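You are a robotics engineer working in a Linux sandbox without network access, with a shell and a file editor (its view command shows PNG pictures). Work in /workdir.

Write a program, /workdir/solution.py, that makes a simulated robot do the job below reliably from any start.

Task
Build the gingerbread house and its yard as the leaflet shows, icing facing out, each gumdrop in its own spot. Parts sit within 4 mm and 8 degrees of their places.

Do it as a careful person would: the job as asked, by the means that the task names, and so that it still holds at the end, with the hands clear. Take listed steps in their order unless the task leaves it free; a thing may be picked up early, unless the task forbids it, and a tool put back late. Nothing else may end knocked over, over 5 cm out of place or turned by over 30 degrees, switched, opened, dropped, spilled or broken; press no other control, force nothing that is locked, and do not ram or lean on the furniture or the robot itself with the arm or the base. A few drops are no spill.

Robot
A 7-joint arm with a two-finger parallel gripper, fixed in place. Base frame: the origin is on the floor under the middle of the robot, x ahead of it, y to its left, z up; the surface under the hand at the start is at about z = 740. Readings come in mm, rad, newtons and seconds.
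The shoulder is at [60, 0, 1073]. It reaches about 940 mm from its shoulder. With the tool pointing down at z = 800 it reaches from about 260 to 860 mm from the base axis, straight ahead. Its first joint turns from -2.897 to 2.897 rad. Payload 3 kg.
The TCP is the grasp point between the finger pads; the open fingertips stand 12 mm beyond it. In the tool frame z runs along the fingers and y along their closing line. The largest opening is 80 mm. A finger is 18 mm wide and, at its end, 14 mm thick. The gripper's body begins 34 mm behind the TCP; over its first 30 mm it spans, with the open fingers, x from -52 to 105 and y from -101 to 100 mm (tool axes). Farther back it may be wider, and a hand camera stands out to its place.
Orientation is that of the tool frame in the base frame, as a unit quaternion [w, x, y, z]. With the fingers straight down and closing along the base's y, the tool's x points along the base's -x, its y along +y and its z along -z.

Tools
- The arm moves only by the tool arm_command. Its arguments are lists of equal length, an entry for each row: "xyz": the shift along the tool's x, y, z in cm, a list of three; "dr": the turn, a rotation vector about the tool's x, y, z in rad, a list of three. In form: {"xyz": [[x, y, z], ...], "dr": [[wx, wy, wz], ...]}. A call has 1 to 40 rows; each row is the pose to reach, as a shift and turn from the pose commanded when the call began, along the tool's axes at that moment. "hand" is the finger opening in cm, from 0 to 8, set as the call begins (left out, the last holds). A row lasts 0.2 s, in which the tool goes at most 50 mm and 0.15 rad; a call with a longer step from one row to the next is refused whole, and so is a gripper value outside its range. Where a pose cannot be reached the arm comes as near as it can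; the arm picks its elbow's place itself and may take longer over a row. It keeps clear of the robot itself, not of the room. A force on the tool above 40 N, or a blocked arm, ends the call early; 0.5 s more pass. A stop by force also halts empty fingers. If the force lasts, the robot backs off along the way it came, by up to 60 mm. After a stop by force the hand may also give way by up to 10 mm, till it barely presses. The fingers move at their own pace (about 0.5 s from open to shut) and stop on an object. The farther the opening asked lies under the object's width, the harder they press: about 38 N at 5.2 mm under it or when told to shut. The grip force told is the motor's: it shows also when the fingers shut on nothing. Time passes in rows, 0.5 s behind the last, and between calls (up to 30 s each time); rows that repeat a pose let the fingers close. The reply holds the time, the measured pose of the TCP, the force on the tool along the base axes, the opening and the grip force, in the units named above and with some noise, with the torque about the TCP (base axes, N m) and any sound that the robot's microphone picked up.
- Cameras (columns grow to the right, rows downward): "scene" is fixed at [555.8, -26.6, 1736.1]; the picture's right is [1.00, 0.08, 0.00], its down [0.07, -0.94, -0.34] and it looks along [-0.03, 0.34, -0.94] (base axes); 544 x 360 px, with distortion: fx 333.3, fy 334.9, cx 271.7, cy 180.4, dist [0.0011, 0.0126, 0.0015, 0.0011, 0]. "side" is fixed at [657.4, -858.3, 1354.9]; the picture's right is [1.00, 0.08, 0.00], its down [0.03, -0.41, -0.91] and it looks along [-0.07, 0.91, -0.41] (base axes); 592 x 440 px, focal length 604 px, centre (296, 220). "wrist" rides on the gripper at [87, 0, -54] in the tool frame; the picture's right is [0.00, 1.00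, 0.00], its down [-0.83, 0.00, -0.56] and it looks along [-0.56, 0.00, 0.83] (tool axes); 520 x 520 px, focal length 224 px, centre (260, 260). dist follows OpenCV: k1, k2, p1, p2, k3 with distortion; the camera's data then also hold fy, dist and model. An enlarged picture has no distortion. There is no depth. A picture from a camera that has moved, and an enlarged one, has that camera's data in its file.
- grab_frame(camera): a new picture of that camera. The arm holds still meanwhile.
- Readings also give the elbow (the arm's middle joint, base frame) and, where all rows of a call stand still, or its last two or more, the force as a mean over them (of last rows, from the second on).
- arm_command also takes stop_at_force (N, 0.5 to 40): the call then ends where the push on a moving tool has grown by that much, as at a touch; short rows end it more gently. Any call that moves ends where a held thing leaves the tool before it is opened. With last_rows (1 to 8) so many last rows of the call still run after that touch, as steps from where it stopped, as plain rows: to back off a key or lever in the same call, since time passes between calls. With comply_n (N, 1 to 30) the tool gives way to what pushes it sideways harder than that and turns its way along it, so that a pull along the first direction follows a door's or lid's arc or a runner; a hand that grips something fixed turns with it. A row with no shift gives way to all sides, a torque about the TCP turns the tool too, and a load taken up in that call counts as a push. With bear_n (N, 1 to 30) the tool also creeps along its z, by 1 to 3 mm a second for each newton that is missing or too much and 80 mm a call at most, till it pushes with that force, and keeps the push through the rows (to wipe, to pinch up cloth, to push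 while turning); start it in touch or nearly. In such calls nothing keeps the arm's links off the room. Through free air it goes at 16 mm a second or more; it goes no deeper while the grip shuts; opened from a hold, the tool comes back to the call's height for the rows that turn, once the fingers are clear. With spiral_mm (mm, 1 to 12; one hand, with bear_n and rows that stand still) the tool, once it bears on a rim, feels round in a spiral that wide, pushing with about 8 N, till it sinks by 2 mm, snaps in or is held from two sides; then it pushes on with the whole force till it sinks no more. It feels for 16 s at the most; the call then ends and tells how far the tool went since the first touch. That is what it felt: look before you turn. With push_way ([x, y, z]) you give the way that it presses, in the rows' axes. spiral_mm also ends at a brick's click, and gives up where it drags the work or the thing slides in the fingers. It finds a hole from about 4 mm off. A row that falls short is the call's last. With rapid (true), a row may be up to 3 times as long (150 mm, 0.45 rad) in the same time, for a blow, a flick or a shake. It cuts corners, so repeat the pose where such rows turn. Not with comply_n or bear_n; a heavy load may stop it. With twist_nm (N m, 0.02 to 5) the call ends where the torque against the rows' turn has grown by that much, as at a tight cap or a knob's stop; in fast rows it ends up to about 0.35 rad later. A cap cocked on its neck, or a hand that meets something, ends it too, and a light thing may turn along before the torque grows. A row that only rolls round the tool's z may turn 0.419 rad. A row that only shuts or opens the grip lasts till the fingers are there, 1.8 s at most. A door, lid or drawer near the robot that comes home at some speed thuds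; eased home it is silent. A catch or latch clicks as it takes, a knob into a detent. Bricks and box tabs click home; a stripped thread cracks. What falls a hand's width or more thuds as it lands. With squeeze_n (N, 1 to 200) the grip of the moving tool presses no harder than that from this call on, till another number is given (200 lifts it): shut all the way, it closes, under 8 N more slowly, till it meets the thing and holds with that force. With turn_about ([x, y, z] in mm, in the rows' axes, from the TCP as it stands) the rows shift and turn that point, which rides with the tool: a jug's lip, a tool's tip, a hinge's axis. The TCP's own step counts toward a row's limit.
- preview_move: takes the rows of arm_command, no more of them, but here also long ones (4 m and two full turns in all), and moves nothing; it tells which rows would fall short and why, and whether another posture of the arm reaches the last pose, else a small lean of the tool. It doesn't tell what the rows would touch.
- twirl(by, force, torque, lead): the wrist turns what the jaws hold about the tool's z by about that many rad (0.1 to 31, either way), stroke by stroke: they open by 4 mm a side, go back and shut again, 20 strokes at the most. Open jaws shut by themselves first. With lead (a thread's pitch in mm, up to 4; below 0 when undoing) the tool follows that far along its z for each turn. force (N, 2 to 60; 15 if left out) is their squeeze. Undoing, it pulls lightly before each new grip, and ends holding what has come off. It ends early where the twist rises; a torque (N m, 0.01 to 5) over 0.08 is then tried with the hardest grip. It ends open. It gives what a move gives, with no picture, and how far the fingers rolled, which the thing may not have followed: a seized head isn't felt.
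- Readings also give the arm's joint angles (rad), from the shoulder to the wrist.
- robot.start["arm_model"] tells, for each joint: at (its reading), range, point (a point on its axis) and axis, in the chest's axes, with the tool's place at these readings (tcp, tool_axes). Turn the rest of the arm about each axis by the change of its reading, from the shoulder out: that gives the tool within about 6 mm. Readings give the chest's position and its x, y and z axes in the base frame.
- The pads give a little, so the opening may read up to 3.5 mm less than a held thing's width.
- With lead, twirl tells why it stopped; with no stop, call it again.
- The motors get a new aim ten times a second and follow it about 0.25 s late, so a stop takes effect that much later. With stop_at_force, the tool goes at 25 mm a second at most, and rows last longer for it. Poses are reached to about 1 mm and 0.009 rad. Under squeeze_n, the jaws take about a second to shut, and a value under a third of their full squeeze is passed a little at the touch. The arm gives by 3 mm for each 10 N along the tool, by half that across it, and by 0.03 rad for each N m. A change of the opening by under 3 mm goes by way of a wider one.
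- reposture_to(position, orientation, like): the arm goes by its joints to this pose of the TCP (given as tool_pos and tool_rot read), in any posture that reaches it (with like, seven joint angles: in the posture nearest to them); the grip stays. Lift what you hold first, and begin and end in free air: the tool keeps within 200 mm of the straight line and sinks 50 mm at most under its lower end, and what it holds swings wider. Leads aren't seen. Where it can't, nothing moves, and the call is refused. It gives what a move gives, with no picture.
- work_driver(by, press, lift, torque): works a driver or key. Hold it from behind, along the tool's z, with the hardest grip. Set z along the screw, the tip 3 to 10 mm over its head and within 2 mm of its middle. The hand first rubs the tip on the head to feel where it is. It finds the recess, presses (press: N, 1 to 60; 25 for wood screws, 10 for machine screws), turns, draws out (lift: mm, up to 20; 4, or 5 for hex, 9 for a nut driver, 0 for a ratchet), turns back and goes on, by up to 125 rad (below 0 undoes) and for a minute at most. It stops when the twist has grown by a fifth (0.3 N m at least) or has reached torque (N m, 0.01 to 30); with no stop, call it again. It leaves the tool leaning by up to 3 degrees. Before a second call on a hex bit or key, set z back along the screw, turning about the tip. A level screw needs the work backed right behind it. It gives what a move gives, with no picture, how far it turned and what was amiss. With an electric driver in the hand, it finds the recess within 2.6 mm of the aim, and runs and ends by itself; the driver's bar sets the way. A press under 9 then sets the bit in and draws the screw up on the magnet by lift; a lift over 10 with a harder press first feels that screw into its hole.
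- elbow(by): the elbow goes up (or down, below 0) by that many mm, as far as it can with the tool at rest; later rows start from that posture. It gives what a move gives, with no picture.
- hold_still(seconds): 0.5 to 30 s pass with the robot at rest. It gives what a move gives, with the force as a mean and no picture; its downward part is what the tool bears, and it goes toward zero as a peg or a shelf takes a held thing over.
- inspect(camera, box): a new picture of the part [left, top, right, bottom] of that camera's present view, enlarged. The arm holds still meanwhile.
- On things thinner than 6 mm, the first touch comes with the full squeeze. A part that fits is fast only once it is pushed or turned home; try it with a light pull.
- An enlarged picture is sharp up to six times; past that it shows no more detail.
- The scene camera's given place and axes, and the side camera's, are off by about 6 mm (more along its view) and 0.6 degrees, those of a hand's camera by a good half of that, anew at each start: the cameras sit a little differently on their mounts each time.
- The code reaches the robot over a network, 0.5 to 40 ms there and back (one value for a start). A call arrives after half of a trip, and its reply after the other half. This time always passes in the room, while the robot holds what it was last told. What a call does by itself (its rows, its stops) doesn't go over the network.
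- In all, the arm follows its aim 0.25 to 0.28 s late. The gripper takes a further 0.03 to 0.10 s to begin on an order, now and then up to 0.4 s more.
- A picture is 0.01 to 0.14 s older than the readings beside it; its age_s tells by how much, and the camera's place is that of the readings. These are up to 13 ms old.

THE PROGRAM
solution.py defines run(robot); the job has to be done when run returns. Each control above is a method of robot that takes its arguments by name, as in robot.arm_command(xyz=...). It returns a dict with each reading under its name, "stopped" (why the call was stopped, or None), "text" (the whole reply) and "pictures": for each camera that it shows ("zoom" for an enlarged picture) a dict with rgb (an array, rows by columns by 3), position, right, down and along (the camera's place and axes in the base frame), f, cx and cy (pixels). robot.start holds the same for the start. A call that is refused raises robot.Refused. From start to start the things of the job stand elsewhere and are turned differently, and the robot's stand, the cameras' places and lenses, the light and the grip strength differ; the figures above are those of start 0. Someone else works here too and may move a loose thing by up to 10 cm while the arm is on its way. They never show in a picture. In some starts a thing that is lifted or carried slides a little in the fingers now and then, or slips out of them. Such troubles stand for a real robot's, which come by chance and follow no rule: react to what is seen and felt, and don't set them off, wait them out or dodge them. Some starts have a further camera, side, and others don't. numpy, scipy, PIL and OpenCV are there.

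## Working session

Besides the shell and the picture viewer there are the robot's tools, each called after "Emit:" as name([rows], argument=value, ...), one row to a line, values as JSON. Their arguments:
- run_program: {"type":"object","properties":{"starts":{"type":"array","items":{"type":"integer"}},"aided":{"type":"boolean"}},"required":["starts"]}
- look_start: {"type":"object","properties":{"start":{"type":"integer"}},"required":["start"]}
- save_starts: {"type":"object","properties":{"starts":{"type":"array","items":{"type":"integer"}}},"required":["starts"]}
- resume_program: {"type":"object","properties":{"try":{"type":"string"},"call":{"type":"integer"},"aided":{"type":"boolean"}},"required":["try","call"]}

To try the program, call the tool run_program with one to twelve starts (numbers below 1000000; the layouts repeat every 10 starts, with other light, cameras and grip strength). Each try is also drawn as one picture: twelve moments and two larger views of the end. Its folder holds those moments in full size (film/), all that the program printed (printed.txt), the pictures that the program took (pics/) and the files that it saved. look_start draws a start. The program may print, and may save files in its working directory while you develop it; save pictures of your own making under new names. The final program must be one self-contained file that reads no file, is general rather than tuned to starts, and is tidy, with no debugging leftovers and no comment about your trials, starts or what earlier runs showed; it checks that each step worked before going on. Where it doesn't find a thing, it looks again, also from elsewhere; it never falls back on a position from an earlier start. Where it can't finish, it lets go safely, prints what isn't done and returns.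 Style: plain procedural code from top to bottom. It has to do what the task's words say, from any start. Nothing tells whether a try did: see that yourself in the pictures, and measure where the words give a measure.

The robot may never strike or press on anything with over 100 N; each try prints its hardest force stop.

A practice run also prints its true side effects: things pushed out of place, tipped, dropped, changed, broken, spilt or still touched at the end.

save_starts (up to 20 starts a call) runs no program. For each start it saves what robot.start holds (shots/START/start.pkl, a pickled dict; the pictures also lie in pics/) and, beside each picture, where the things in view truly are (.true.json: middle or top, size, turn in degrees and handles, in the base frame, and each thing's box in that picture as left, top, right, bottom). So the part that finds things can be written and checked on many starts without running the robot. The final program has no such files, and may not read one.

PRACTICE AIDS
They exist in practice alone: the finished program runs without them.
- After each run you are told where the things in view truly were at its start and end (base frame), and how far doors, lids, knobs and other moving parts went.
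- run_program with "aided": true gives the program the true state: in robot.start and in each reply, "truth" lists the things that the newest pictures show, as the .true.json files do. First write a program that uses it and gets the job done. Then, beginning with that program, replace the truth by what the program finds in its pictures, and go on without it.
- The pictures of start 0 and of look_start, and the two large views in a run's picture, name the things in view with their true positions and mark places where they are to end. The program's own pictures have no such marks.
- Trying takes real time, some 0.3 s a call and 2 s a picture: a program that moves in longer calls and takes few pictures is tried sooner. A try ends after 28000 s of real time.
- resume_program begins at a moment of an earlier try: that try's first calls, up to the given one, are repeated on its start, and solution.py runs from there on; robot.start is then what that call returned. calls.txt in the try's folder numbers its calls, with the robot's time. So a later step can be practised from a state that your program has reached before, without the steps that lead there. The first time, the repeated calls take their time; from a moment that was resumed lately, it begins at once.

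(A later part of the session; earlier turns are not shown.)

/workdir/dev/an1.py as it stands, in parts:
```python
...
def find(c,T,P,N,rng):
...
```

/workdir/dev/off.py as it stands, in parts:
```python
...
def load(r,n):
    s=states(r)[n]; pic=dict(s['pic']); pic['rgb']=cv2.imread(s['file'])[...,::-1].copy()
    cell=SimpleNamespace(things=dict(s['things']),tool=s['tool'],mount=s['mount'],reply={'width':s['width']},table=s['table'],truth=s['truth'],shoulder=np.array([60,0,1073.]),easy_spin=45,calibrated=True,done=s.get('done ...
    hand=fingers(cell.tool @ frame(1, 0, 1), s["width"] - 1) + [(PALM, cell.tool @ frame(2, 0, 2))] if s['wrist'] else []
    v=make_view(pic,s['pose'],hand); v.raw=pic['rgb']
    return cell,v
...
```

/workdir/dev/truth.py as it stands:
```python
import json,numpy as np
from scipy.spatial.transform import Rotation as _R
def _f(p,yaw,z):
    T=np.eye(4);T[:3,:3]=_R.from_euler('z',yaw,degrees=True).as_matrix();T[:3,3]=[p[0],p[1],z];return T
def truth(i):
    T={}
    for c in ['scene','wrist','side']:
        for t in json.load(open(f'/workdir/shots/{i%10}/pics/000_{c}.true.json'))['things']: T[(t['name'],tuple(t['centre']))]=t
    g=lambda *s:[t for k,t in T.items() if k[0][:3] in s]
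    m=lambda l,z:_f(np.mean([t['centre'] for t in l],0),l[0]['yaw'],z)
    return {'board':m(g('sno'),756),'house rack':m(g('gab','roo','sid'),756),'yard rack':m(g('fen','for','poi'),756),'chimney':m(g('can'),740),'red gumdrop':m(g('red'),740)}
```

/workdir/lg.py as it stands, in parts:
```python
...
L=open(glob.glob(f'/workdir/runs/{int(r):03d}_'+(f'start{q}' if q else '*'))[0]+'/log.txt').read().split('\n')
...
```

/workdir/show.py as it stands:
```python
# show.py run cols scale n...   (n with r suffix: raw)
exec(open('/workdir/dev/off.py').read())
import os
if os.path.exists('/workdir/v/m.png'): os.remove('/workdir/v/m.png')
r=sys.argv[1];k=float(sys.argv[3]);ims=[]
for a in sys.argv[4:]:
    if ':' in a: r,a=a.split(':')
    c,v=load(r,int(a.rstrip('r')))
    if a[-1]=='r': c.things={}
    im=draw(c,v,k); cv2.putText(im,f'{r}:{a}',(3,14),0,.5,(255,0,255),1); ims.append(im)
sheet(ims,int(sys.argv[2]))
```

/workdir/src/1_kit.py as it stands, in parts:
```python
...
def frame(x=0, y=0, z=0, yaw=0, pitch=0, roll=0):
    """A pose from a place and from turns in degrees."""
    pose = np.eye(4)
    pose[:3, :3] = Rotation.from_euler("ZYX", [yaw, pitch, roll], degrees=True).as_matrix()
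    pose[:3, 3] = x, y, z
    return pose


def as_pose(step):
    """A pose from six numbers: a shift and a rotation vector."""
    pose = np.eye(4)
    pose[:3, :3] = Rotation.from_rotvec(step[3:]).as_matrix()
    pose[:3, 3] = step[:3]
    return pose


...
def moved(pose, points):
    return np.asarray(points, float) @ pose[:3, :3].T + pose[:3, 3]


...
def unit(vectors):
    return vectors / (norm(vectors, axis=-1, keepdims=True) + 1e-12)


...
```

Emit:
run_program(starts=[1,2,3,4,5,6,7,8,9], aided=true)

```text
start 1: the program ran to its end; ended at 961 s after 609 calls; force stops 0; side effects: none; picture: runs/014_start1/film.png
truly, at the start (base frame, mm): snow board middle [258.0, 452.0, 748.0], turned 101.0 degrees; side wall cookie middle [-13.0, 429.0, 778.0], turned -11.0 degrees; gable cookie middle [23.0, 609.0, 803.0], turned -11.0 degrees; roof cookie middle [5.0, 519.0, 786.0], turned -11.0 degrees; fence cookie middle [459.0, 470.0, 766.0], turned 3.0 degrees; peppermint stick middle [506.0, 532.0, 776.0], turned 3.0 degrees; side wall cookie middle [-4.0, 474.0, 778.0], turned -11.0 degrees; gable cookie middle [32.0, 654.0, 803.0], turned -11.0 degrees; roof cookie middle [14.0, 564.0, 786.0], turned -11.0 degrees; fence cookie middle [549.0, 475.0, 766.0], turned 3.0 degrees; peppermint stick middle [556.0, 535.0, 776.0], turned 3.0 degrees; door cookie middle [451.0, 529.0, 773.0], turned 3.0 degrees; forked tree cookie middle [453.0, 589.0, 783.0], turned 3.0 degrees; pointed tree cookie middle [543.0, 594.0, 790.0], turned 3.0 degrees; candy chimney middle [458.0, 658.0, 760.0], turned -47.0 degrees; red gumdrop middle [679.0, 479.0, 751.0], turned -51.0 degrees
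truly, at the end (base frame, mm): snow board middle [258.0, 452.0, 748.0], turned 101.0 degrees; side wall cookie middle [237.0, 372.0, 778.0], turned 11.0 degrees; gable cookie middle [273.0, 424.0, 803.0], turned 101.0 degrees; roof cookie middle [223.0, 447.0, 833.0], turned -169.0 degrees; fence cookie middle [358.0, 384.0, 766.0], turned 101.0 degrees; peppermint stick middle [315.0, 400.0, 776.0], turned 41.0 degrees; side wall cookie middle [220.0, 460.0, 778.0], turned -169.0 degrees; gable cookie middle [185.0, 407.0, 803.0], turned -79.0 degrees; roof cookie middle [235.0, 384.0, 833.0], turned 11.0 degrees; fence cookie middle [338.0, 493.0, 766.0], turned 101.0 degrees; peppermint stick middle [303.0, 462.0, 776.0], turned -139.0 degrees; door cookie middle [283.0, 426.0, 773.0], turned 101.0 degrees; forked tree cookie middle [241.0, 539.0, 783.0], turned 101.0 degrees; pointed tree cookie middle [241.0, 539.0, 800.0], turned -169.0 degrees; candy chimney middle [230.0, 416.0, 877.0], turned 101.0 degrees; red gumdrop middle [327.0, 344.0, 761.0], turned 51.0 degrees
real 878 cpu 148

start 2: the program ran to its end; ended at 574 s after 365 calls; force stops 0; side effects: none; picture: runs/014_start2/film.png
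truly, at the start (base frame, mm): snow board middle [589.0, 262.0, 748.0], turned -115.0 degrees; side wall cookie middle [375.0, 403.0, 778.0], turned -43.0 degrees; gable cookie middle [502.0, 537.0, 803.0], turned -43.0 degrees; roof cookie middle [438.0, 470.0, 786.0], turned -43.0 degrees; fence cookie middle [765.0, 100.0, 766.0], turned -34.0 degrees; peppermint stick middle [840.0, 122.0, 776.0], turned -34.0 degrees; side wall cookie middle [407.0, 437.0, 778.0], turned -43.0 degrees; gable cookie middle [533.0, 570.0, 803.0], turned -43.0 degrees; roof cookie middle [470.0, 504.0, 786.0], turned -43.0 degrees; fence cookie middle [840.0, 50.0, 766.0], turned -34.0 degrees; peppermint stick middle [881.0, 94.0, 776.0], turned -34.0 degrees; door cookie middle [794.0, 153.0, 773.0], turned -34.0 degrees; forked tree cookie middle [831.0, 200.0, 783.0], turned -34.0 degrees; pointed tree cookie middle [906.0, 150.0, 790.0], turned -34.0 degrees; candy chimney middle [657.0, -54.0, 760.0], turned 157.0 degrees; red gumdrop middle [647.0, 28.0, 751.0], turned 79.0 degrees
truly, at the end (base frame, mm): snow board middle [589.0, 262.0, 748.0], turned -115.0 degrees; side wall cookie middle [652.0, 315.0, 778.0], turned 155.0 degrees; gable cookie middle [592.0, 295.0, 803.0], turned -115.0 degrees; roof cookie middle [615.0, 248.0, 833.0], turned -25.0 degrees; fence cookie middle [764.0, 100.0, 766.0], turned -34.0 degrees; peppermint stick middle [839.0, 122.0, 776.0], turned -34.0 degrees; side wall cookie middle [614.0, 234.0, 778.0], turned -25.0 degrees; gable cookie middle [674.0, 256.0, 803.0], turned 65.0 degrees; roof cookie middle [643.0, 306.0, 833.0], turned 155.0 degrees; fence cookie middle [839.0, 50.0, 766.0], turned -34.0 degrees; peppermint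 stick middle [881.0, 95.0, 776.0], turned -34.0 degrees; door cookie middle [583.0, 298.0, 773.0], turned -115.0 degrees; forked tree cookie middle [831.0, 200.0, 783.0], turned -34.0 degrees; pointed tree cookie middle [906.0, 150.0, 790.0], turned -34.0 degrees; candy chimney middle [634.0, 275.0, 877.0], turned -115.0 degrees; red gumdrop middle [596.0, 389.0, 761.0], turned 114.0 degrees
Stopped: the forked tree could not be picked up after 12
real 489 cpu 58

start 3: the program ran to its end; ended at 349 s after 208 calls; force stops 0; side effects: none; picture: runs/014_start3/film.png
truly, at the start (base frame, mm): snow board middle [535.0, 147.0, 748.0], turned -42.0 degrees; side wall cookie middle [274.0, 279.0, 778.0], turned -38.0 degrees; gable cookie middle [387.0, 424.0, 803.0], turned -38.0 degrees; roof cookie middle [330.0, 351.0, 786.0], turned -38.0 degrees; fence cookie middle [668.0, -9.0, 766.0], turned -44.0 degrees; peppermint stick middle [746.0, -2.0, 776.0], turned -44.0 degrees; side wall cookie middle [302.0, 315.0, 778.0], turned -38.0 degrees; gable cookie middle [415.0, 460.0, 803.0], turned -38.0 degrees; roof cookie middle [359.0, 387.0, 786.0], turned -38.0 degrees; fence cookie middle [732.0, -72.0, 766.0], turned -44.0 degrees; peppermint stick middle [781.0, -37.0, 776.0], turned -44.0 degrees; door cookie middle [707.0, 37.0, 773.0], turned -44.0 degrees; forked tree cookie middle [752.0, 76.0, 783.0], turned -44.0 degrees; pointed tree cookie middle [816.0, 13.0, 790.0], turned -44.0 degrees; candy chimney middle [865.0, -129.0, 760.0], turned -169.0 degrees; red gumdrop middle [522.0, -42.0, 751.0], turned -143.0 degrees
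truly, at the end (base frame, mm): snow board middle [535.0, 147.0, 748.0], turned -42.0 degrees; side wall cookie middle [504.0, 223.0, 778.0], turned -132.0 degrees; gable cookie middle [506.0, 160.0, 803.0], turned -43.0 degrees; roof cookie middle [331.0, 351.0, 786.0], turned -38.0 degrees; fence cookie middle [668.0, -9.0, 766.0], turned -45.0 degrees; peppermint stick middle [746.0, -2.0, 776.0], turned -45.0 degrees; side wall cookie middle [570.0, 163.0, 778.0], turned 48.0 degrees; gable cookie middle [568.0, 227.0, 803.0], turned 138.0 degrees; roof cookie middle [359.0, 387.0, 786.0], turned -38.0 degrees; fence cookie middle [732.0, -72.0, 766.0], turned -45.0 degrees; peppermint stick middle [782.0, -37.0, 776.0], turned -45.0 degrees; door cookie middle [701.0, 31.0, 782.0], turned 136.0 degrees; forked tree cookie middle [753.0, 76.0, 783.0], turned -44.0 degrees; pointed tree cookie middle [817.0, 13.0, 790.0], turned -45.0 degrees; candy chimney middle [865.0, -129.0, 760.0], turned -169.0 degrees; red gumdrop middle [522.0, -42.0, 751.0], turned -143.0 degrees
Stopped: the hand has no room or no reach after 4
real 313 cpu 39

start 4: the program ran to its end; ended at 829 s after 491 calls; force stops 0; side effects: none; picture: runs/014_start4/film.png
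truly, at the start (base frame, mm): snow board middle [503.0, 248.0, 748.0], turned 61.0 degrees; side wall cookie middle [182.0, 315.0, 778.0], turned -47.0 degrees; gable cookie middle [317.0, 441.0, 803.0], turned -47.0 degrees; roof cookie middle [249.0, 378.0, 786.0], turned -47.0 degrees; fence cookie middle [549.0, -1.0, 766.0], turned -54.0 degrees; peppermint stick middle [627.0, -5.0, 776.0], turned -54.0 degrees; side wall cookie middle [216.0, 346.0, 778.0], turned -47.0 degrees; gable cookie middle [350.0, 472.0, 803.0], turned -47.0 degrees; roof cookie middle [283.0, 409.0, 786.0], turned -47.0 degrees; fence cookie middle [602.0, -73.0, 766.0], turned -54.0 degrees; peppermint stick middle [656.0, -46.0, 776.0], turned -54.0 degrees; door cookie middle [594.0, 39.0, 773.0], turned -54.0 degrees; forked tree cookie middle [645.0, 70.0, 783.0], turned -54.0 degrees; pointed tree cookie middle [699.0, -2.0, 790.0], turned -54.0 degrees; candy chimney middle [515.0, -103.0, 760.0], turned 130.0 degrees; red gumdrop middle [796.0, -215.0, 751.0], turned 31.0 degrees
truly, at the end (base frame, mm): snow board middle [503.0, 248.0, 748.0], turned 61.0 degrees; side wall cookie middle [437.0, 199.0, 778.0], turned -28.0 degrees; gable cookie middle [498.0, 217.0, 803.0], turned 61.0 degrees; roof cookie middle [471.0, 268.0, 833.0], turned 151.0 degrees; fence cookie middle [538.0, 132.0, 766.0], turned 61.0 degrees; peppermint stick middle [516.0, 172.0, 776.0], turned -29.0 degrees; side wall cookie middle [479.0, 277.0, 778.0], turned 151.0 degrees; gable cookie middle [419.0, 260.0, 803.0], turned -118.0 degrees; roof cookie middle [443.0, 211.0, 833.0], turned -29.0 degrees; fence cookie middle [591.0, 229.0, 766.0], turned 61.0 degrees; peppermint stick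 middle [545.0, 226.0, 776.0], turned -28.0 degrees; door cookie middle [507.0, 212.0, 773.0], turned 61.0 degrees; forked tree cookie middle [545.0, 326.0, 783.0], turned 61.0 degrees; pointed tree cookie middle [545.0, 326.0, 800.0], turned -29.0 degrees; candy chimney middle [458.0, 239.0, 877.0], turned -119.0 degrees; red gumdrop middle [489.0, 121.0, 761.0], turned 122.0 degrees
real 736 cpu 131

start 5: the program ran to its end; ended at 817 s after 483 calls; force stops 0; side effects: none; picture: runs/014_start5/film.png
truly, at the start (base frame, mm): snow board middle [506.0, 257.0, 748.0], turned -46.0 degrees; side wall cookie middle [253.0, 366.0, 778.0], turned -46.0 degrees; gable cookie middle [385.0, 495.0, 803.0], turned -46.0 degrees; roof cookie middle [319.0, 431.0, 786.0], turned -46.0 degrees; fence cookie middle [654.0, 86.0, 766.0], turned -48.0 degrees; peppermint stick middle [732.0, 89.0, 776.0], turned -48.0 degrees; side wall cookie middle [286.0, 399.0, 778.0], turned -46.0 degrees; gable cookie middle [418.0, 527.0, 803.0], turned -46.0 degrees; roof cookie middle [352.0, 463.0, 786.0], turned -46.0 degrees; fence cookie middle [714.0, 19.0, 766.0], turned -48.0 degrees; peppermint stick middle [766.0, 52.0, 776.0], turned -48.0 degrees; door cookie middle [695.0, 130.0, 773.0], turned -48.0 degrees; forked tree cookie middle [743.0, 166.0, 783.0], turned -48.0 degrees; pointed tree cookie middle [804.0, 99.0, 790.0], turned -48.0 degrees; candy chimney middle [601.0, -118.0, 760.0], turned -150.0 degrees; red gumdrop middle [300.0, 207.0, 751.0], turned 5.0 degrees
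truly, at the end (base frame, mm): snow board middle [506.0, 257.0, 748.0], turned -46.0 degrees; side wall cookie middle [480.0, 335.0, 778.0], turned -136.0 degrees; gable cookie middle [478.0, 272.0, 803.0], turned -47.0 degrees; roof cookie middle [533.0, 281.0, 833.0], turned 43.0 degrees; fence cookie middle [385.0, 260.0, 766.0], turned -46.0 degrees; peppermint stick middle [429.0, 269.0, 776.0], turned 13.0 degrees; side wall cookie middle [541.0, 271.0, 778.0], turned 44.0 degrees; gable cookie middle [543.0, 334.0, 803.0], turned 133.0 degrees; roof cookie middle [489.0, 326.0, 833.0], turned -137.0 degrees; fence cookie middle [461.0, 180.0, 766.0], turned -46.0 degrees; peppermint stick middle [472.0, 224.0, 776.0], turned -46.0 degrees; door cookie middle [470.0, 265.0, 773.0], turned -46.0 degrees; forked tree cookie middle [566.0, 194.0, 783.0], turned -47.0 degrees; pointed tree cookie middle [567.0, 193.0, 800.0], turned 42.0 degrees; candy chimney middle [508.0, 301.0, 877.0], turned -47.0 degrees; red gumdrop middle [390.0, 310.0, 761.0], turned -161.0 degrees
real 735 cpu 115

start 6: the program ran to its end; ended at 669 s after 462 calls; force stops 0; side effects: gb door is still touched; picture: runs/014_start6/film.png
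truly, at the start (base frame, mm): snow board middle [487.0, 212.0, 748.0], turned -136.0 degrees; side wall cookie middle [295.0, 354.0, 778.0], turned -52.0 degrees; gable cookie middle [440.0, 468.0, 803.0], turned -52.0 degrees; roof cookie middle [367.0, 411.0, 786.0], turned -52.0 degrees; fence cookie middle [620.0, 22.0, 766.0], turned -75.0 degrees; peppermint stick middle [691.0, -11.0, 776.0], turned -75.0 degrees; side wall cookie middle [331.0, 383.0, 778.0], turned -52.0 degrees; gable cookie middle [476.0, 496.0, 803.0], turned -52.0 degrees; roof cookie middle [404.0, 440.0, 786.0], turned -52.0 degrees; fence cookie middle [643.0, -65.0, 766.0], turned -75.0 degrees; peppermint stick middle [704.0, -59.0, 776.0], turned -75.0 degrees; door cookie middle [677.0, 42.0, 773.0], turned -75.0 degrees; forked tree cookie middle [736.0, 53.0, 783.0], turned -75.0 degrees; pointed tree cookie middle [759.0, -34.0, 790.0], turned -75.0 degrees; candy chimney middle [481.0, 15.0, 760.0], turned -149.0 degrees; red gumdrop middle [888.0, 5.0, 751.0], turned 40.0 degrees
truly, at the end (base frame, mm): snow board middle [487.0, 212.0, 748.0], turned -136.0 degrees; side wall cookie middle [565.0, 239.0, 778.0], turned 134.0 degrees; gable cookie middle [501.0, 240.0, 803.0], turned -136.0 degrees; roof cookie middle [368.0, 411.0, 786.0], turned -52.0 degrees; fence cookie middle [620.0, 22.0, 766.0], turned -75.0 degrees; peppermint stick middle [691.0, -11.0, 776.0], turned -75.0 degrees; side wall cookie middle [500.0, 177.0, 778.0], turned -46.0 degrees; gable cookie middle [564.0, 175.0, 803.0], turned 44.0 degrees; roof cookie middle [404.0, 439.0, 786.0], turned -52.0 degrees; fence cookie middle [644.0, -65.0, 766.0], turned -75.0 degrees; peppermint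 stick middle [704.0, -59.0, 776.0], turned -75.0 degrees; door cookie middle [684.0, 47.0, 926.0], turned -74.0 degrees; forked tree cookie middle [736.0, 53.0, 783.0], turned -75.0 degrees; pointed tree cookie middle [759.0, -34.0, 790.0], turned -75.0 degrees; candy chimney middle [481.0, 15.0, 760.0], turned -149.0 degrees; red gumdrop middle [888.0, 5.0, 751.0], turned 40.0 degrees
Stopped: the door does not go in after 4
real 616 cpu 82

start 7: the program ran to its end; ended at 1040 s after 754 calls; force stops 0; side effects: none; picture: runs/014_start7/film.png
truly, at the start (base frame, mm): snow board middle [243.0, 562.0, 748.0], turned 2.0 degrees; side wall cookie middle [-24.0, 403.0, 778.0], turned -5.0 degrees; gable cookie middle [-8.0, 587.0, 803.0], turned -5.0 degrees; roof cookie middle [-16.0, 495.0, 786.0], turned -5.0 degrees; fence cookie middle [499.0, 501.0, 766.0], turned 7.0 degrees; peppermint stick middle [541.0, 567.0, 776.0], turned 7.0 degrees; side wall cookie middle [-20.0, 449.0, 778.0], turned -5.0 degrees; gable cookie middle [-4.0, 633.0, 803.0], turned -5.0 degrees; roof cookie middle [-12.0, 541.0, 786.0], turned -5.0 degrees; fence cookie middle [588.0, 512.0, 766.0], turned 7.0 degrees; peppermint stick middle [590.0, 573.0, 776.0], turned 7.0 degrees; door cookie middle [486.0, 560.0, 773.0], turned 7.0 degrees; forked tree cookie middle [484.0, 620.0, 783.0], turned 7.0 degrees; pointed tree cookie middle [573.0, 631.0, 790.0], turned 7.0 degrees; candy chimney middle [323.0, 394.0, 760.0], turned 89.0 degrees; red gumdrop middle [568.0, 431.0, 751.0], turned -87.0 degrees
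truly, at the end (base frame, mm): snow board middle [243.0, 562.0, 748.0], turned 2.0 degrees; side wall cookie middle [167.0, 594.0, 778.0], turned -88.0 degrees; gable cookie middle [214.0, 550.0, 803.0], turned 2.0 degrees; roof cookie middle [244.0, 597.0, 833.0], turned 92.0 degrees; fence cookie middle [161.0, 473.0, 766.0], turned 2.0 degrees; peppermint stick middle [184.0, 512.0, 776.0], turned 4.0 degrees; side wall cookie middle [257.0, 597.0, 778.0], turned 92.0 degrees; gable cookie middle [210.0, 641.0, 803.0], turned -178.0 degrees; roof cookie middle [180.0, 595.0, 833.0], turned -88.0 degrees; fence cookie middle [271.0, 477.0, 766.0], turned 2.0 degrees; peppermint stick middle [246.0, 515.0, 776.0], turned 33.0 degrees; door cookie middle [215.0, 540.0, 773.0], turned 2.0 degrees; forked tree cookie middle [331.0, 565.0, 783.0], turned 2.0 degrees; pointed tree cookie middle [331.0, 565.0, 800.0], turned 93.0 degrees; candy chimney middle [212.0, 597.0, 877.0], turned -178.0 degrees; red gumdrop middle [127.0, 510.0, 761.0], turned -115.0 degrees
real 908 cpu 130

start 8: the program ran to its end; ended at 384 s after 293 calls; force stops 0; side effects: none; picture: runs/014_start8/film.png
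truly, at the start (base frame, mm): snow board middle [357.0, 573.0, 748.0], turned 93.0 degrees; side wall cookie middle [134.0, 334.0, 778.0], turned 3.0 degrees; gable cookie middle [125.0, 518.0, 803.0], turned 3.0 degrees; roof cookie middle [130.0, 426.0, 786.0], turned 3.0 degrees; fence cookie middle [544.0, 375.0, 766.0], turned -2.0 degrees; peppermint stick middle [596.0, 433.0, 776.0], turned -2.0 degrees; side wall cookie middle [132.0, 380.0, 778.0], turned 3.0 degrees; gable cookie middle [123.0, 564.0, 803.0], turned 3.0 degrees; roof cookie middle [127.0, 472.0, 786.0], turned 3.0 degrees; fence cookie middle [634.0, 371.0, 766.0], turned -2.0 degrees; peppermint stick middle [646.0, 431.0, 776.0], turned -2.0 degrees; door cookie middle [541.0, 435.0, 773.0], turned -2.0 degrees; forked tree cookie middle [549.0, 495.0, 783.0], turned -2.0 degrees; pointed tree cookie middle [639.0, 491.0, 790.0], turned -2.0 degrees; candy chimney middle [727.0, 392.0, 760.0], turned 27.0 degrees; red gumdrop middle [559.0, 577.0, 751.0], turned -12.0 degrees
truly, at the end (base frame, mm): snow board middle [359.0, 573.0, 748.0], turned 93.0 degrees; side wall cookie middle [327.0, 497.0, 778.0], turned 3.0 degrees; gable cookie middle [370.0, 543.0, 803.0], turned 93.0 degrees; roof cookie middle [129.0, 426.0, 786.0], turned 3.0 degrees; fence cookie middle [544.0, 375.0, 766.0], turned -2.0 degrees; peppermint stick middle [596.0, 433.0, 776.0], turned -2.0 degrees; side wall cookie middle [322.0, 586.0, 778.0], turned -177.0 degrees; gable cookie middle [280.0, 539.0, 803.0], turned -87.0 degrees; roof cookie middle [127.0, 472.0, 786.0], turned 3.0 degrees; fence cookie middle [634.0, 371.0, 766.0], turned -2.0 degrees; peppermint stick middle [646.0, 431.0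, 776.0], turned -2.0 degrees; door cookie middle [381.0, 544.0, 773.0], turned 93.0 degrees; forked tree cookie middle [549.0, 495.0, 783.0], turned -2.0 degrees; pointed tree cookie middle [639.0, 491.0, 790.0], turned -2.0 degrees; candy chimney middle [727.0, 392.0, 760.0], turned 27.0 degrees; red gumdrop middle [559.0, 577.0, 751.0], turned -12.0 degrees
Stopped: the hand has no room or no reach after 5
real 367 cpu 40

start 9: the program ran to its end; ended at 665 s after 445 calls; force stops 0; side effects: gb door is still touched; picture: runs/014_start9/film.png
truly, at the start (base frame, mm): snow board middle [528.0, 238.0, 748.0], turned 146.0 degrees; side wall cookie middle [301.0, 389.0, 778.0], turned -45.0 degrees; gable cookie middle [432.0, 518.0, 803.0], turned -45.0 degrees; roof cookie middle [367.0, 454.0, 786.0], turned -45.0 degrees; fence cookie middle [764.0, 62.0, 766.0], turned -21.0 degrees; peppermint stick middle [833.0, 100.0, 776.0], turned -21.0 degrees; side wall cookie middle [334.0, 421.0, 778.0], turned -45.0 degrees; gable cookie middle [465.0, 551.0, 803.0], turned -45.0 degrees; roof cookie middle [399.0, 486.0, 786.0], turned -45.0 degrees; fence cookie middle [848.0, 30.0, 766.0], turned -21.0 degrees; peppermint stick middle [879.0, 82.0, 776.0], turned -21.0 degrees; door cookie middle [781.0, 120.0, 773.0], turned -21.0 degrees; forked tree cookie middle [808.0, 174.0, 783.0], turned -21.0 degrees; pointed tree cookie middle [892.0, 142.0, 790.0], turned -21.0 degrees; candy chimney middle [647.0, -58.0, 760.0], turned 39.0 degrees; red gumdrop middle [610.0, 13.0, 751.0], turned 51.0 degrees
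truly, at the end (base frame, mm): snow board middle [528.0, 238.0, 748.0], turned 146.0 degrees; side wall cookie middle [571.0, 168.0, 778.0], turned 56.0 degrees; gable cookie middle [559.0, 230.0, 803.0], turned 146.0 degrees; roof cookie middle [367.0, 454.0, 786.0], turned -45.0 degrees; fence cookie middle [764.0, 62.0, 766.0], turned -21.0 degrees; peppermint stick middle [832.0, 100.0, 776.0], turned -21.0 degrees; side wall cookie middle [497.0, 217.0, 778.0], turned -124.0 degrees; gable cookie middle [508.0, 155.0, 803.0], turned -34.0 degrees; roof cookie middle [399.0, 486.0, 786.0], turned -45.0 degrees; fence cookie middle [848.0, 30.0, 766.0], turned -21.0 degrees; peppermint stick middle [879.0, 82.0, 776.0], turned -21.0 degrees; door cookie middle [783.0, 127.0, 925.0], turned -23.0 degrees; forked tree cookie middle [807.0, 174.0, 783.0], turned -21.0 degrees; pointed tree cookie middle [891.0, 142.0, 790.0], turned -21.0 degrees; candy chimney middle [647.0, -58.0, 760.0], turned 39.0 degrees; red gumdrop middle [610.0, 13.0, 751.0], turned 51.0 degrees
Stopped: the door does not go in after 4
real 641 cpu 88
```

```bash
cd /workdir; cat > slides.py <<'EOF'
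import sys,glob,re,numpy as np
for d in sorted(glob.glob(f'/workdir/runs/{int(sys.argv[1]):03d}_*')):
    prev=None;pl=''
    for l in open(d+'/log.txt'):
        if '>pick' in l: nm=l.split('>pick')[1].strip(); prev=np.zeros(3); k=0
        m=re.search(r' T\[([^]]*)\] (\d+)',l)
        if m and len(sys.argv)>2:
            t=np.array(m[1].split(),float)
            if np.linalg.norm(t-prev)>2.2 and k<4: k+=1;print(d.split('start')[1],nm,l.split()[0],'z',re.search(r'([\d.]+)\] F',l)[1],'T',t,'tilt',m[2],'prev',prev)
            prev=t
        if 'INHAND' in l:
            v=np.array(re.search(r'\[([^]]*)\]',l)[1].split(),float)
            if np.linalg.norm(v)>2 and k<4: k+=1;print('   ',d.split('start')[1],nm,l.split()[0],v[::2].round(1),l.split('share')[1].strip())
EOF
python3 slides.py 14 t
```

```text
1 front gable 69 z 896.4 T [ -0.2   0.8 -34.7] tilt 0 prev [0. 0. 0.]
    1 front gable 71 [-5.4 21.  -3.4] 0.74 fits 363
1 front gable 73 z 902.4 T [ -8.5   0.5 -14.4] tilt 1 prev [ -1.    1.  -35.4]
    1 front gable 76 [1.6 9.8 6.6] 0.88 fits 38
1 right wall 231 z 857.8 T [ -0.    0.6 -16.6] tilt 1 prev [0. 0. 0.]
    1 right wall 233 [ 2.2 13.4 -1.7] 0.77 fits 38
1 right wall 235 z 923.1 T [-1.1 -0.5 -3.6] tilt 1 prev [  0.1   0.2 -17. ]
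    1 right wall 246 [-2.   3.6  1.3] 0.9 fits 38
    1 green gumdrop 325 [ 1.3  0.5 -2.6] 0.95 fits 38
    1 left roof 398 [ 2.8  0.2 -2.6] 0.85 fits 38
1 left roof 408 z 860.3 T [ 0.3  1.  -1.6] tilt 45 prev [-1.6 -0.2  0.1]
    3 door 159 [ 1.4 -1.4 -1. ] 0.91 fits 38
3 door 161 z 796.1 T [ 0.1 -0.3 -1.1] tilt 2 prev [0.2 0.6 1.4]
    3 door 162 [ 0.2 11.  15. ] 0.61 fits 363
3 door 164 z 916.7 T [ 0.4 -2.6  8. ] tilt 2 prev [ 0.1 -0.3 -1.1]
    4 left fence 453 [ 2.5 -1.4 -2.3] 0.68 fits 363
4 left fence 455 z 787.5 T [-0.1  0.3 -0.7] tilt 1 prev [ 0.1 -1.6  1. ]
5 chimney 326 z 887.5 T [-0.9  3.   1. ] tilt 1 prev [-0.8  0.1  0.9]
5 pointed tree 379 z 834.2 T [ 0.5 -2.  -0.4] tilt 0 prev [-0.8 -0.5  0.7]
    5 left fence 440 [ 0.7 -0.8 -2.3] 0.73 fits 363
    5 right fence 470 [ 0.8 -0.8 -1.8] 0.73 fits 363
    6 door 145 [-1.8 10.8 27.5] 0.68 fits 363
6 door 147 z 915.4 T [-0.  -0.6  6.7] tilt 1 prev [ 0.4  0.1 -1.2]
    6 door 150 [ -8.1   6.  -28.3] 0.74 fits 363
6 door 152 z 926.7 T [-0.3  8.4 18.2] tilt 26 prev [ 0.2 -0.3  6.3]
    7 right stick 689 [-0.8  0.7  2.1] 0.93 fits 38
    7 left fence 713 [ 0.8 -0.7 -2.7] 0.72 fits 363
    8 left wall 112 [ 0.6 -2.8 -3.6] 0.9 fits 38
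    8 left wall 167 [-0.9  2.6  5.3] 0.91 fits 38
8 left wall 169 z 908.6 T [-0.1  0.7  0.2] tilt 3 prev [ 0.8  0.1 -2.1]
8 door 223 z 911.8 T [ 0.3  0.4 -2.1] tilt 0 prev [-0.1 -0.9  0.8]
    8 door 224 [1.3 2.3 0.1] 0.93 fits 38
8 door 226 z 892.2 T [-0.2 -0.9  0.1] tilt 0 prev [ 0.3  0.4 -2.1]
    8 purple gumdrop 279 [0.2 2.4 3.1] 0.92 fits 38
    9 door 142 [-0.6 11.6 23.9] 0.65 fits 363
9 door 144 z 915.8 T [-0.3 -1.4  8.5] tilt 1 prev [ 0.   0.2 -0.5]
    9 door 147 [ -9.8   2.9 -22.1] 0.74 fits 363
9 door 149 z 923.7 T [-0.2  9.2 16.4] tilt 23 prev [-0.4 -0.6  8.5]
```

```bash
cd /workdir && python3 lg.py 14.1 66 84 | cut -c1-170;python3 lg.py 14.1 229 240 | cut -c1-170; python3 show.py 14.1 3 0.7 71r 76r 233r 14.6:145 14.9:142 14.3:162
```

```text
66 . 12 [26.1 609.3 834.6] F [-0.7 0.6 0.4] w 20.6 {s5}
67 <settle True [0.82 -0.18 0.28 0.23 -0.02 0.03] n=1
68 . 3 [22.6 609.0 835.7] F [-0.2 -0.1 0.9] w 6.7 {h0.0} 
69 . 9 [21.3 607.6 896.4] F [-1.0 0.6 0.3] w 5.5 T[-0.2 0.8 -34.7] 0
69 >place front gable 
70 . 26 [275.0 425.2 878.1] F [0.2 0.8 0.2] w 5.5 T[-1. 1. -35.4] 1
71 fit gable 1 [-0.02 0.31 0.12 0.04 -0.01 -0.25] share 0.23 
71 INHAND [-5.43 -0.12 20.98 -0.24 -3.35 0.35] best share 0.74 fits 363
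72 fit board 2 [-0.29 0.05 0.01] share 0.88 
73 . 5 [274.8 425.5 902.4] F [0.1 -0.1 -0.7] w 5.5 T[-8.5 0.5 -14.4] 1
75 . 12 [274.8 418.7 901.8] F [0.3 0.0 -0.9] w 5.5 T[-6.8 0.2 -13.9] 2
76 fit gable 1 [-0.03 -0.04 0.09 0.12 -0.01 -0.56] share 0.66 
76 INHAND [1.56 -0.02 9.84 -0.05 6.55 -0.72] best share 0.88 fits 38
77 fit board 2 [-0. 0.28 -0.01] share 0.87 
78 . 3 [274.6 418.7 911.6] F [-0.4 0.0 -0.2] w 5.5 T[1.9 0. -3.5] 2
80 . 10 [272.2 422.0 913.3] F [-0.1 0.1 -0.5] w 5.5 T[-0.9 -0.2 -4.5] 2
81 fit gable 1 [0.07 -0.17 0.01 -0.6 0.02 -0.3 ] share 0.74 
81 INHAND [1.01 -0.16 1.43 -0.59 0.8 -0.3 ] best share 0.86 fits 38
82 fit board 2 [-0.06 -0.27 0.02] share 0.87 
83 . 7 [275.3 420.2 889.5] F [-0.1 -0.6 -0.7] w 5.5 {s5} T[0.5 -1. -2.2] 2
84 fit gable 1 [0.27 0.02 0.04 -0.08 0.05 -0.15] share 0.86 
84 INHAND [0.27 0.02 0.04 -0.08 0.05 -0.15] best share 0.92 fits 38
229 . 2 [-4.2 474.2 798.3] F [1.1 0.4 0.4] w 20.5 {s5}
229 <settle True [0.17 -0.07 0.78 -0. 0. -0.18] n=0
230 . 3 [-4.2 474.2 798.3] F [-0.3 -0.1 -0.4] w 6.4 {h0.0} 
231 . 9 [-6.9 471.4 857.8] F [0.0 -0.2 0.5] w 6.2 T[-0. 0.6 -16.6] 1
231 >place right wall 
232 . 30 [221.8 459.2 907.2] F [0.3 0.6 -1.1] w 6.2 T[0.1 0.2 -17. ] 1
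233 fit wall 1 [0.1 0.26 0.02 0.56 0.01 -0.82] share 0.38 
233 INHAND [2.17 -0.3 13.35 0.72 -1.73 -0.14] best share 0.77 fits 38
234 fit board 4 [-0.4 -0.72 0.03] share 0.75 
235 . 4 [222.0 460.3 923.1] F [0.4 -0.1 -0.9] w 6.2 T[-1.1 -0.5 -3.6] 1
237 . 10 [221.6 461.2 922.1] F [0.3 0.2 -0.1] w 6.2 T[-1.8 -0.3 -3.6] 1
238 fit wall 1 [-0.06 0.06 0.08 0.26 -0. 0.14] share 0.8 
238 INHAND [-0.06 0.06 0.08 0.26 -0. 0.14] best share 0.88 fits 38
239 fit board 4 [-0.37 0.57 -0.07] share 0.79 
```

View /workdir/v/m.png

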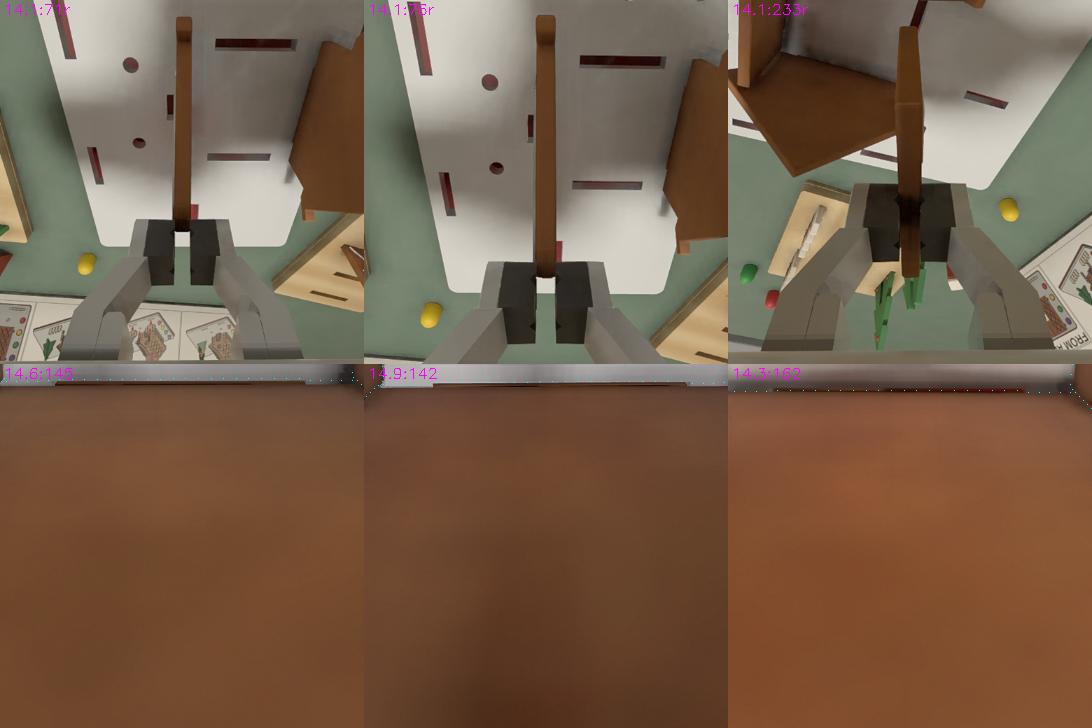

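```bash
cd /workdir && cat > sm.py <<'EOF'
# per part: calls, looks, retries
import sys,glob,re
for d in sorted(glob.glob(f'/workdir/runs/{int(sys.argv[1]):03d}_*')):
    o=[];L=open(d+'/log.txt').read().split('\n');P=[(i,l) for i,l in enumerate(L) if '>pick' in l]+[(len(L)-2,L[-2])]
    for (i,l),(j,m) in zip(P,P[1:]):
        seg='\n'.join(L[i:j]);a,b=int(l.split()[0]),int(m.split()[0]);n=seg.count('INHAND');v=seg[seg.find('>verify'):].count('PIC')
        f=(f' looks{n}' if n>2 else '')+(f' ver{v}' if v>1 else '')+(' seek' if '>seek' in seg else '')+(' trvF' if '<travel False' in seg else '')+(' FELL' if '>find_fallen' in seg else '')
        if f or b-a>40: o.append(f"{l.split('>pick ')[1][:12]} {a}-{b}{f}")
    print(d.split('start')[1],f'survey {P[0][1].split()[0]}',' | '.join(o))
EOF
python3 sm.py 14; python3 lg.py 14.2 325 345 | cut -c1-200;  python3 lg.py 14.8 262 293 | cut -c1-170
```

```text
1 survey 36 front gable 61-198 looks18 | right wall 223-267 looks5 | door 267-295 ver3 | right fence 574-609 looks3
2 survey 34 left wall 81-120 looks3 | door 150-182 looks4 | yellow gumdr 227-254 looks3
3 survey 36 back gable 36-73 looks4 | door 144-208 looks8
4 survey 38 door 143-174 ver3 | left fence 432-463 looks3
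5 survey 45 door 139-169 looks3
6 survey 34 door 133-461 looks35
7 survey 42 door 149-178 ver2 | left stick 388-676 looks26
8 survey 37 front gable 60-92 looks3 | left wall 92-189 looks11 | door 214-268 looks10
9 survey 36 door 128-444 looks35
325 fit chimney 1 [0.1 0.1 -0.14 -0.34 -0.07 0.18] share 0.9 
325 INHAND [0.1 0.1 -0.14 -0.34 -0.07 0.18] best share 0.94 fits 38
326 fit board 12 [0.16 -0.26 -0.06] share 0.64 
327 . 7 [634.9 276.9 911.4] F [0.9 -0.9 -0.7] w 21.8 {s5} T[-0.5 -0.3 -0.1] 0
328 fit chimney 1 [-0.63 0.08 0.27 0.04 -0.09 -0.26] share 0.93 
328 INHAND [-0.63 0.08 0.27 0.04 -0.09 -0.26] best share 0.97 fits 38
329 fit board 12 [0.11 0.46 -0.03] share 0.64 
331 <settle True [0.56 0.2 -0.47 0.27 -0.09 -0.09] n=2
332 . 7 [633.2 273.4 889.0] F [0.2 0.9 0.9] w 21.8 {s2.5} STOP 7 T[0.3 0.6 0.6] 0 
333 . 3 [633.2 273.4 889.0] F [-0.9 -0.2 -0.5] w 29.7 {h3.0} T[0.3 0.6 -0.4] 0 
334 . 6 [633.4 272.8 939.5] F [-0.2 0.4 0.3] w 29.7
335 fit board 13 [0.27 0.03 0.12] share 0.68 
335 fit chimney 1 [-0.53 0.02 -0.7 0.22 -0.24 0.23] share 0.88 
335 >pick forked tree
336 <choose_grip forked tree cost 1.8 grip [0. 0. 48. 180. 30. 180.] board 180.0 True
337 . 25 [831.8 202.0 863.7] F [0.0 -0.8 0.4] w 20.7 {h2.1}
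338 fit yard rack 7 [0.34 -0.79 -0.06] share 0.69 
339 . 2 [831.1 198.6 844.9] F [0.2 0.4 -0.7] w 20.7
340 . 12 [840.3 196.3 836.1] F [0.1 0.8 -0.7] w 20.7 {s5} STOP  11: the arm was blocked (forearm on something outside); the commanded pose is now the measured [the forearm leant on something up to 46 
341 . 4 [841.1 194.4 895.0] F [0.3 0.3 0.2] w 20.7 [hardest press of base trunk or arm so far: 46 N] [stops so far: 1]
342 <choose_grip forked tree cost 1.8 grip [0. 0. 48. 180. 30. 180.] board 180.0 True
343 . 14 [830.4 199.8 865.3] F [0.6 0.8 -0.1] w 20.7 {h2.1} [hardest press of base trunk or arm so far: 46 N] [stops so far: 1]
344 fit yard rack 7 [-0.21 0.15 0.03] share 0.75 
345 . 2 [831.9 200.3 846.1] F [-0.3 -0.6 0.6] w 20.7 [hardest press of base trunk or arm so far: 46 N] [stops so far: 1]
262 . 2 [388.4 543.7 791.1] F [-0.2 0.4 0.5] w 28.8 {s5} T[-0.4 -0.3 0. ] 0
263 . 2 [388.6 544.7 789.6] F [0.3 -0.9 -0.8] w 28.8 {s5} T[-0.4 -0.1 0.5] 0
263 <settle True [0.29 -0.52 -0.01 0.01 -0.27 -0.36] n=0
264 . 5 [389.3 543.9 782.8] F [-1.0 -0.9 0.4] w 28.8 {s5} T[-0.6 -0.4 0.3] 0
265 . 7 [389.0 543.9 778.8] F [-1.2 -1.0 1.5] w 28.8 {s7} STOP 7 T[0.4 -0.7 0.3] 0 
266 . 3 [389.0 543.9 778.8] F [0.0 -0.4 -0.6] w 38.1 {h3.8} T[0.4 -0.7 0.3] 0 
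267 . 7 [388.8 543.4 829.0] F [0.1 0.9 -1.0] w 38.1
268 fit board 6 [0.06 0.11 0.28] share 0.69 
268 fit door 1 [1.3 0.87 -0.28 -2.43 0.6 0.24] share 0.57 
268 >pick purple gumdrop
269 <choose_grip purple gumdrop cost 100.2 grip [0. 0. 19.5 -90. 10. 180. ] board -90.0 False
270 . 27 [332.0 349.4 820.0] F [-0.3 -0.3 1.3] w 31.9 {h3.25}
271 fit gumdrop 1 [0.05 1.15 0. ] share 0.92 
272 . 2 [330.0 349.9 800.7] F [-0.4 -0.2 0.2] w 31.9
273 . 12 [331.4 351.4 758.6] F [0.1 0.1 -0.4] w 31.9 {s5}
275 <settle True [0.12 0.18 0.5 -0.17 0.1 -0.07] n=2
276 . 3 [330.9 349.9 758.9] F [-1.0 -0.2 1.3] w 17.3 {h0.0} 
277 . 9 [331.5 350.0 818.2] F [-0.1 -0.6 0.1] w 17.3
277 >place purple gumdrop 
278 . 23 [408.4 669.7 822.1] F [0.8 -0.7 -0.3] w 17.3
279 fit gumdrop 1 [0. -0.07 -0.05 -0.05 0. 0.01] share 0.32 
279 INHAND [0.17 -0. 2.4 -0.03 3.12 0. ] best share 0.92 fits 38
280 fit board 6 [0.3 -0.5 0.11] share 0.91 
281 . 8 [408.8 670.8 795.9] F [-0.5 -0.2 -0.7] w 17.3 {s5}
282 fit gumdrop 1 [0.18 -0.02 -0.05 0.01 -0. -0. ] share 0.96 
282 INHAND [0.18 -0.02 -0.05 0.01 -0. -0. ] best share 0.98 fits 38
283 fit board 6 [-0.05 0.11 -0.18] share 0.92 
289 <settle True [-0.31 -0.39 -0.27 0.09 0.01 -0.2 ] n=6
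290 . 7 [409.6 670.8 777.1] F [0.1 -0.7 0.9] w 17.3 {s2.5} STOP 6 
291 . 3 [409.6 670.8 777.1] F [-0.5 0.5 -0.5] w 26.2 {h2.65} 
292 . 7 [409.1 670.1 826.5] F [-0.2 0.6 0.5] w 26.2
293 fit board 7 [0.09 0.32 -0.01] share 0.83 
293 fit gumdrop 1 [0.72 0.56 -0.48 1.83 0.1 -0.02] share 0.98 
293 >pick purple gumdrop
```

```bash
cd /workdir && grep -E "^ 3(37|40) " runs/014_start2/log.txt | cut -c1-420; grep -c "blocked" runs/014_*/log.txt; grep -c reposture runs/014_*/log.txt | tr '\n' ' '; ls runs/014_start2/film; python3 - <<'EOF'
import cv2,glob
f=sorted(glob.glob('/workdir/runs/014_start2/film/*'))[-1]; g=sorted(glob.glob('/workdir/runs/014_start8/film/*'))[-1]
cv2.imwrite('/workdir/v/m.png',cv2.hconcat([cv2.imread(f),cv2.imread(g)]))
EOF
```

```text
 337     . 25 [831.8, 202.0, 863.7] F [0.0, -0.8, 0.4] w 20.7 {'hand': 2.1}  
 337   <travel True [0.511, 0.929, -0.286, 1.337, -0.342, 0.614, 1.213] [ 0.71  1.69 -0.24  0.16  0.06  0.02]
 340   . 12 [840.3, 196.3, 836.1] F [0.1, 0.8, -0.7] w 20.7 {'stop_at_force': 5} STOP stopped in row 11: the arm was blocked (forearm on something outside); the commanded pose is now the measured   [the forearm leant on something, up to 46 N: ] [hardest press of base, trunk or arm so far: 46 N] [stops so far: 1] [stopped in row 11: the arm was blocked (forearm on something outside); the commanded pose is now the meas
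runs/014_start1/log.txt:0
runs/014_start2/log.txt:5
runs/014_start3/log.txt:0
runs/014_start4/log.txt:0
runs/014_start5/log.txt:0
runs/014_start6/log.txt:0
runs/014_start7/log.txt:0
runs/014_start8/log.txt:0
runs/014_start9/log.txt:0
runs/014_start1/log.txt:2 runs/014_start2/log.txt:1 runs/014_start3/log.txt:5 runs/014_start4/log.txt:2 runs/014_start5/log.txt:6 runs/014_start6/log.txt:0 runs/014_start7/log.txt:6 runs/014_start8/log.txt:2 runs/014_start9/log.txt:1 00_0s.png
01_29s.png
02_57s.png
03_89s.png
04_112s.png
05_147s.png
06_185s.png
07_229s.png
08_294s.png
09_396s.png
10_489s.png
11_574s.png
```

View /workdir/v/m.png

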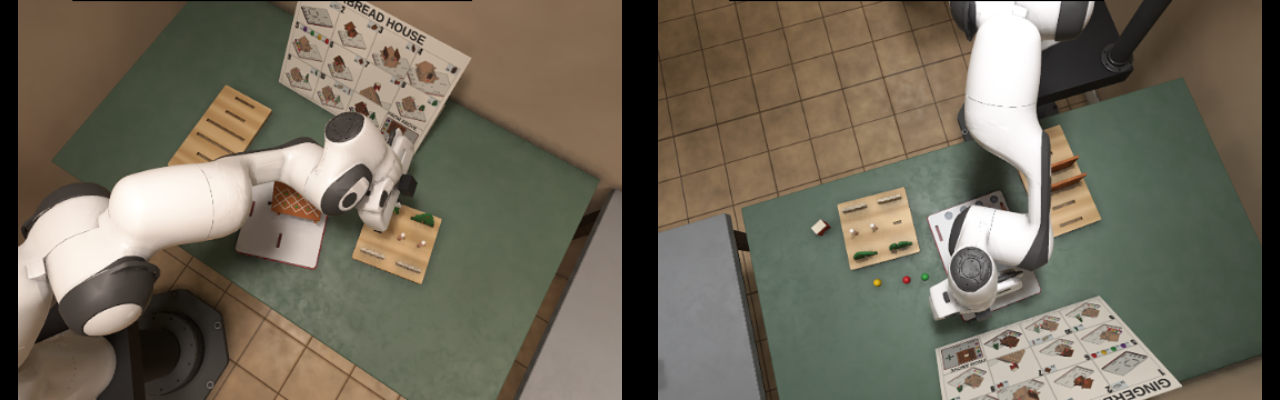

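```bash
cd /workdir && cat > dev/kin.py <<'EOF'
exec(open('/workdir/dev/off.py').read())
import re
A=pickle.load(open('/workdir/shots/0/start.pkl','rb'))['arm_model']
def fk(q):
    T=frame(z=1073);P=[];X=[]
    for p,a,q0,qi in zip(A['point'],A['axis'],A['at'],q):
        P.append(moved(T,p));X.append(T[:3,:3]@a)
        T=T@frame(*p)@as_pose(np.r_[0,0,0,np.array(a)*(qi-q0)])@frame(*-np.array(p))
    E=np.eye(4);E[:3,:3]=np.array(A['tool_axes']).T;E[:3,3]=A['tcp']
    return T@E,np.array(P),np.array(X)
def wrist_at(S,tool):
    back=-tool[:3,2]; flange=tool[:3,3]+207*back; wrist=flange
    for _ in range(4):
        reach=wrist-S; d=norm(reach); along=(d*d+327**2-393**2)/(2*d)
        up=unit(np.cross(np.cross(reach,[0,0,1]),reach))
        elbow=S+along*unit(reach)+up*np.sqrt(max(0,327**2-along**2))
        side=unit(np.cross(elbow-flange,back)); wrist=flange+88*np.cross(back,side)
    return wrist,side,elbow
if __name__=='__main__':
    R=[]
    for f in glob.glob('/workdir/runs/014_*/log.txt'):
        for l in open(f):
            if '<travel True' in l:
                q=np.array(re.search(r'\[([^]]*)\]',l)[1].split(','),float);T,P,X=fk(q)
                if T[2,3]>1000: continue
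                w,s,e=wrist_at(P[0],T); ax=X[5]
                R.append(np.r_[int(f.split('start')[1][0]),int(l.split()[0]),np.degrees(np.arccos(-T[2,2])),norm(w-P[5]),norm(w+110*s-P[5]-110*ax),(w+110*s-P[5]-110*ax)[2],norm(P[5]-P[0]),norm(w-P[0]),q[[2,4,5,6]]])
    R=np.array(R);print(len(R),np.percentile(abs(R[:,3:6]),[50,90,97],axis=0)); print(R[np.argsort(-R[:,4])[:14]]); print(R[np.argsort(-R[:,6])[:4]])
EOF
python3 dev/kin.py
```

```text
239 [[ 9.82 15.68  0.17]
 [31.82 50.98 11.96]
 [53.83 85.95 32.72]]
[[  7.   573.    39.75 138.09 221.17 118.48 355.39 421.95   0.48  -0.14  -0.55  -0.37]
 [  7.   487.    40.13 126.44 202.54 101.68 354.16 420.84   0.67   0.02  -0.55  -0.56]
 [  5.   390.    29.96 104.13 166.63  79.87 296.73 358.76   0.5    0.13  -0.45  -3.48]
 [  7.   397.    40.1   93.22 149.4   59.53 360.28 417.92   0.99   0.41  -0.57  -1.02]
 [  3.   146.    19.79  69.31 110.92  37.53 524.31 513.23   0.89  -0.82   0.46  -3.46]
 [  5.   123.     0.35  60.56  96.98   0.61 486.79 463.06   1.41  -1.11   1.14  -3.  ]
 [  3.   173.    22.39  60.47  96.77  36.86 514.43 506.77   1.09  -0.7    0.55  -3.51]
 [  7.   158.    39.93  54.13  86.43 -21.13 441.73 398.37   0.21   1.96   0.12  -2.17]
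 [  4.   183.     9.79  51.98  82.97 -12.4  291.33 259.39  -0.41   1.14   0.13  -1.49]
 [  5.   405.    39.91  46.46  74.58  39.14 537.32 550.67   0.76   0.05   0.07  -1.02]
 [  7.   688.    40.13  45.34  72.77  21.31 393.44 423.6    1.16   0.7   -0.53  -1.51]
 [  4.   206.    10.15  44.89  71.63 -10.67 314.56 289.    -0.43   1.03   0.18  -1.49]
 [  1.   303.     9.92  42.42  67.67  -9.89 279.43 254.07   0.07   1.03   0.08  -1.47]
 [  4.   231.     9.38  40.56  64.7   -8.88 334.36 313.82  -0.46   0.92   0.24  -1.48]]
[[  2.   186.    10.25   5.61   9.13   0.63 703.95 703.83   0.11  -0.23   0.93  -2.54]
 [  2.   208.    29.86  14.22  22.84   9.25 687.58 686.91   0.22  -0.27   0.41  -3.11]
 [  7.   362.    19.94  33.29  53.26  -2.67 680.98 677.02  -0.92   0.72   0.91   0.56]
 [  1.   434.     0.05   3.08   4.9    0.03 680.96 680.94   0.08  -0.08   1.01   1.87]]/workdir/dev/kin.py:27: RuntimeWarning: invalid value encountered in arccos
  R.append(np.r_[int(f.split('start')[1][0]),int(l.split()[0]),np.degrees(np.arccos(-T[2,2])),norm(w-P[5]),norm(w+110*s-P[5]-110*ax),(w+110*s-P[5]-110*ax)[2],norm(P[5]-P[0]),norm(w-P[0]),q[[2,4,5,6]]])
```

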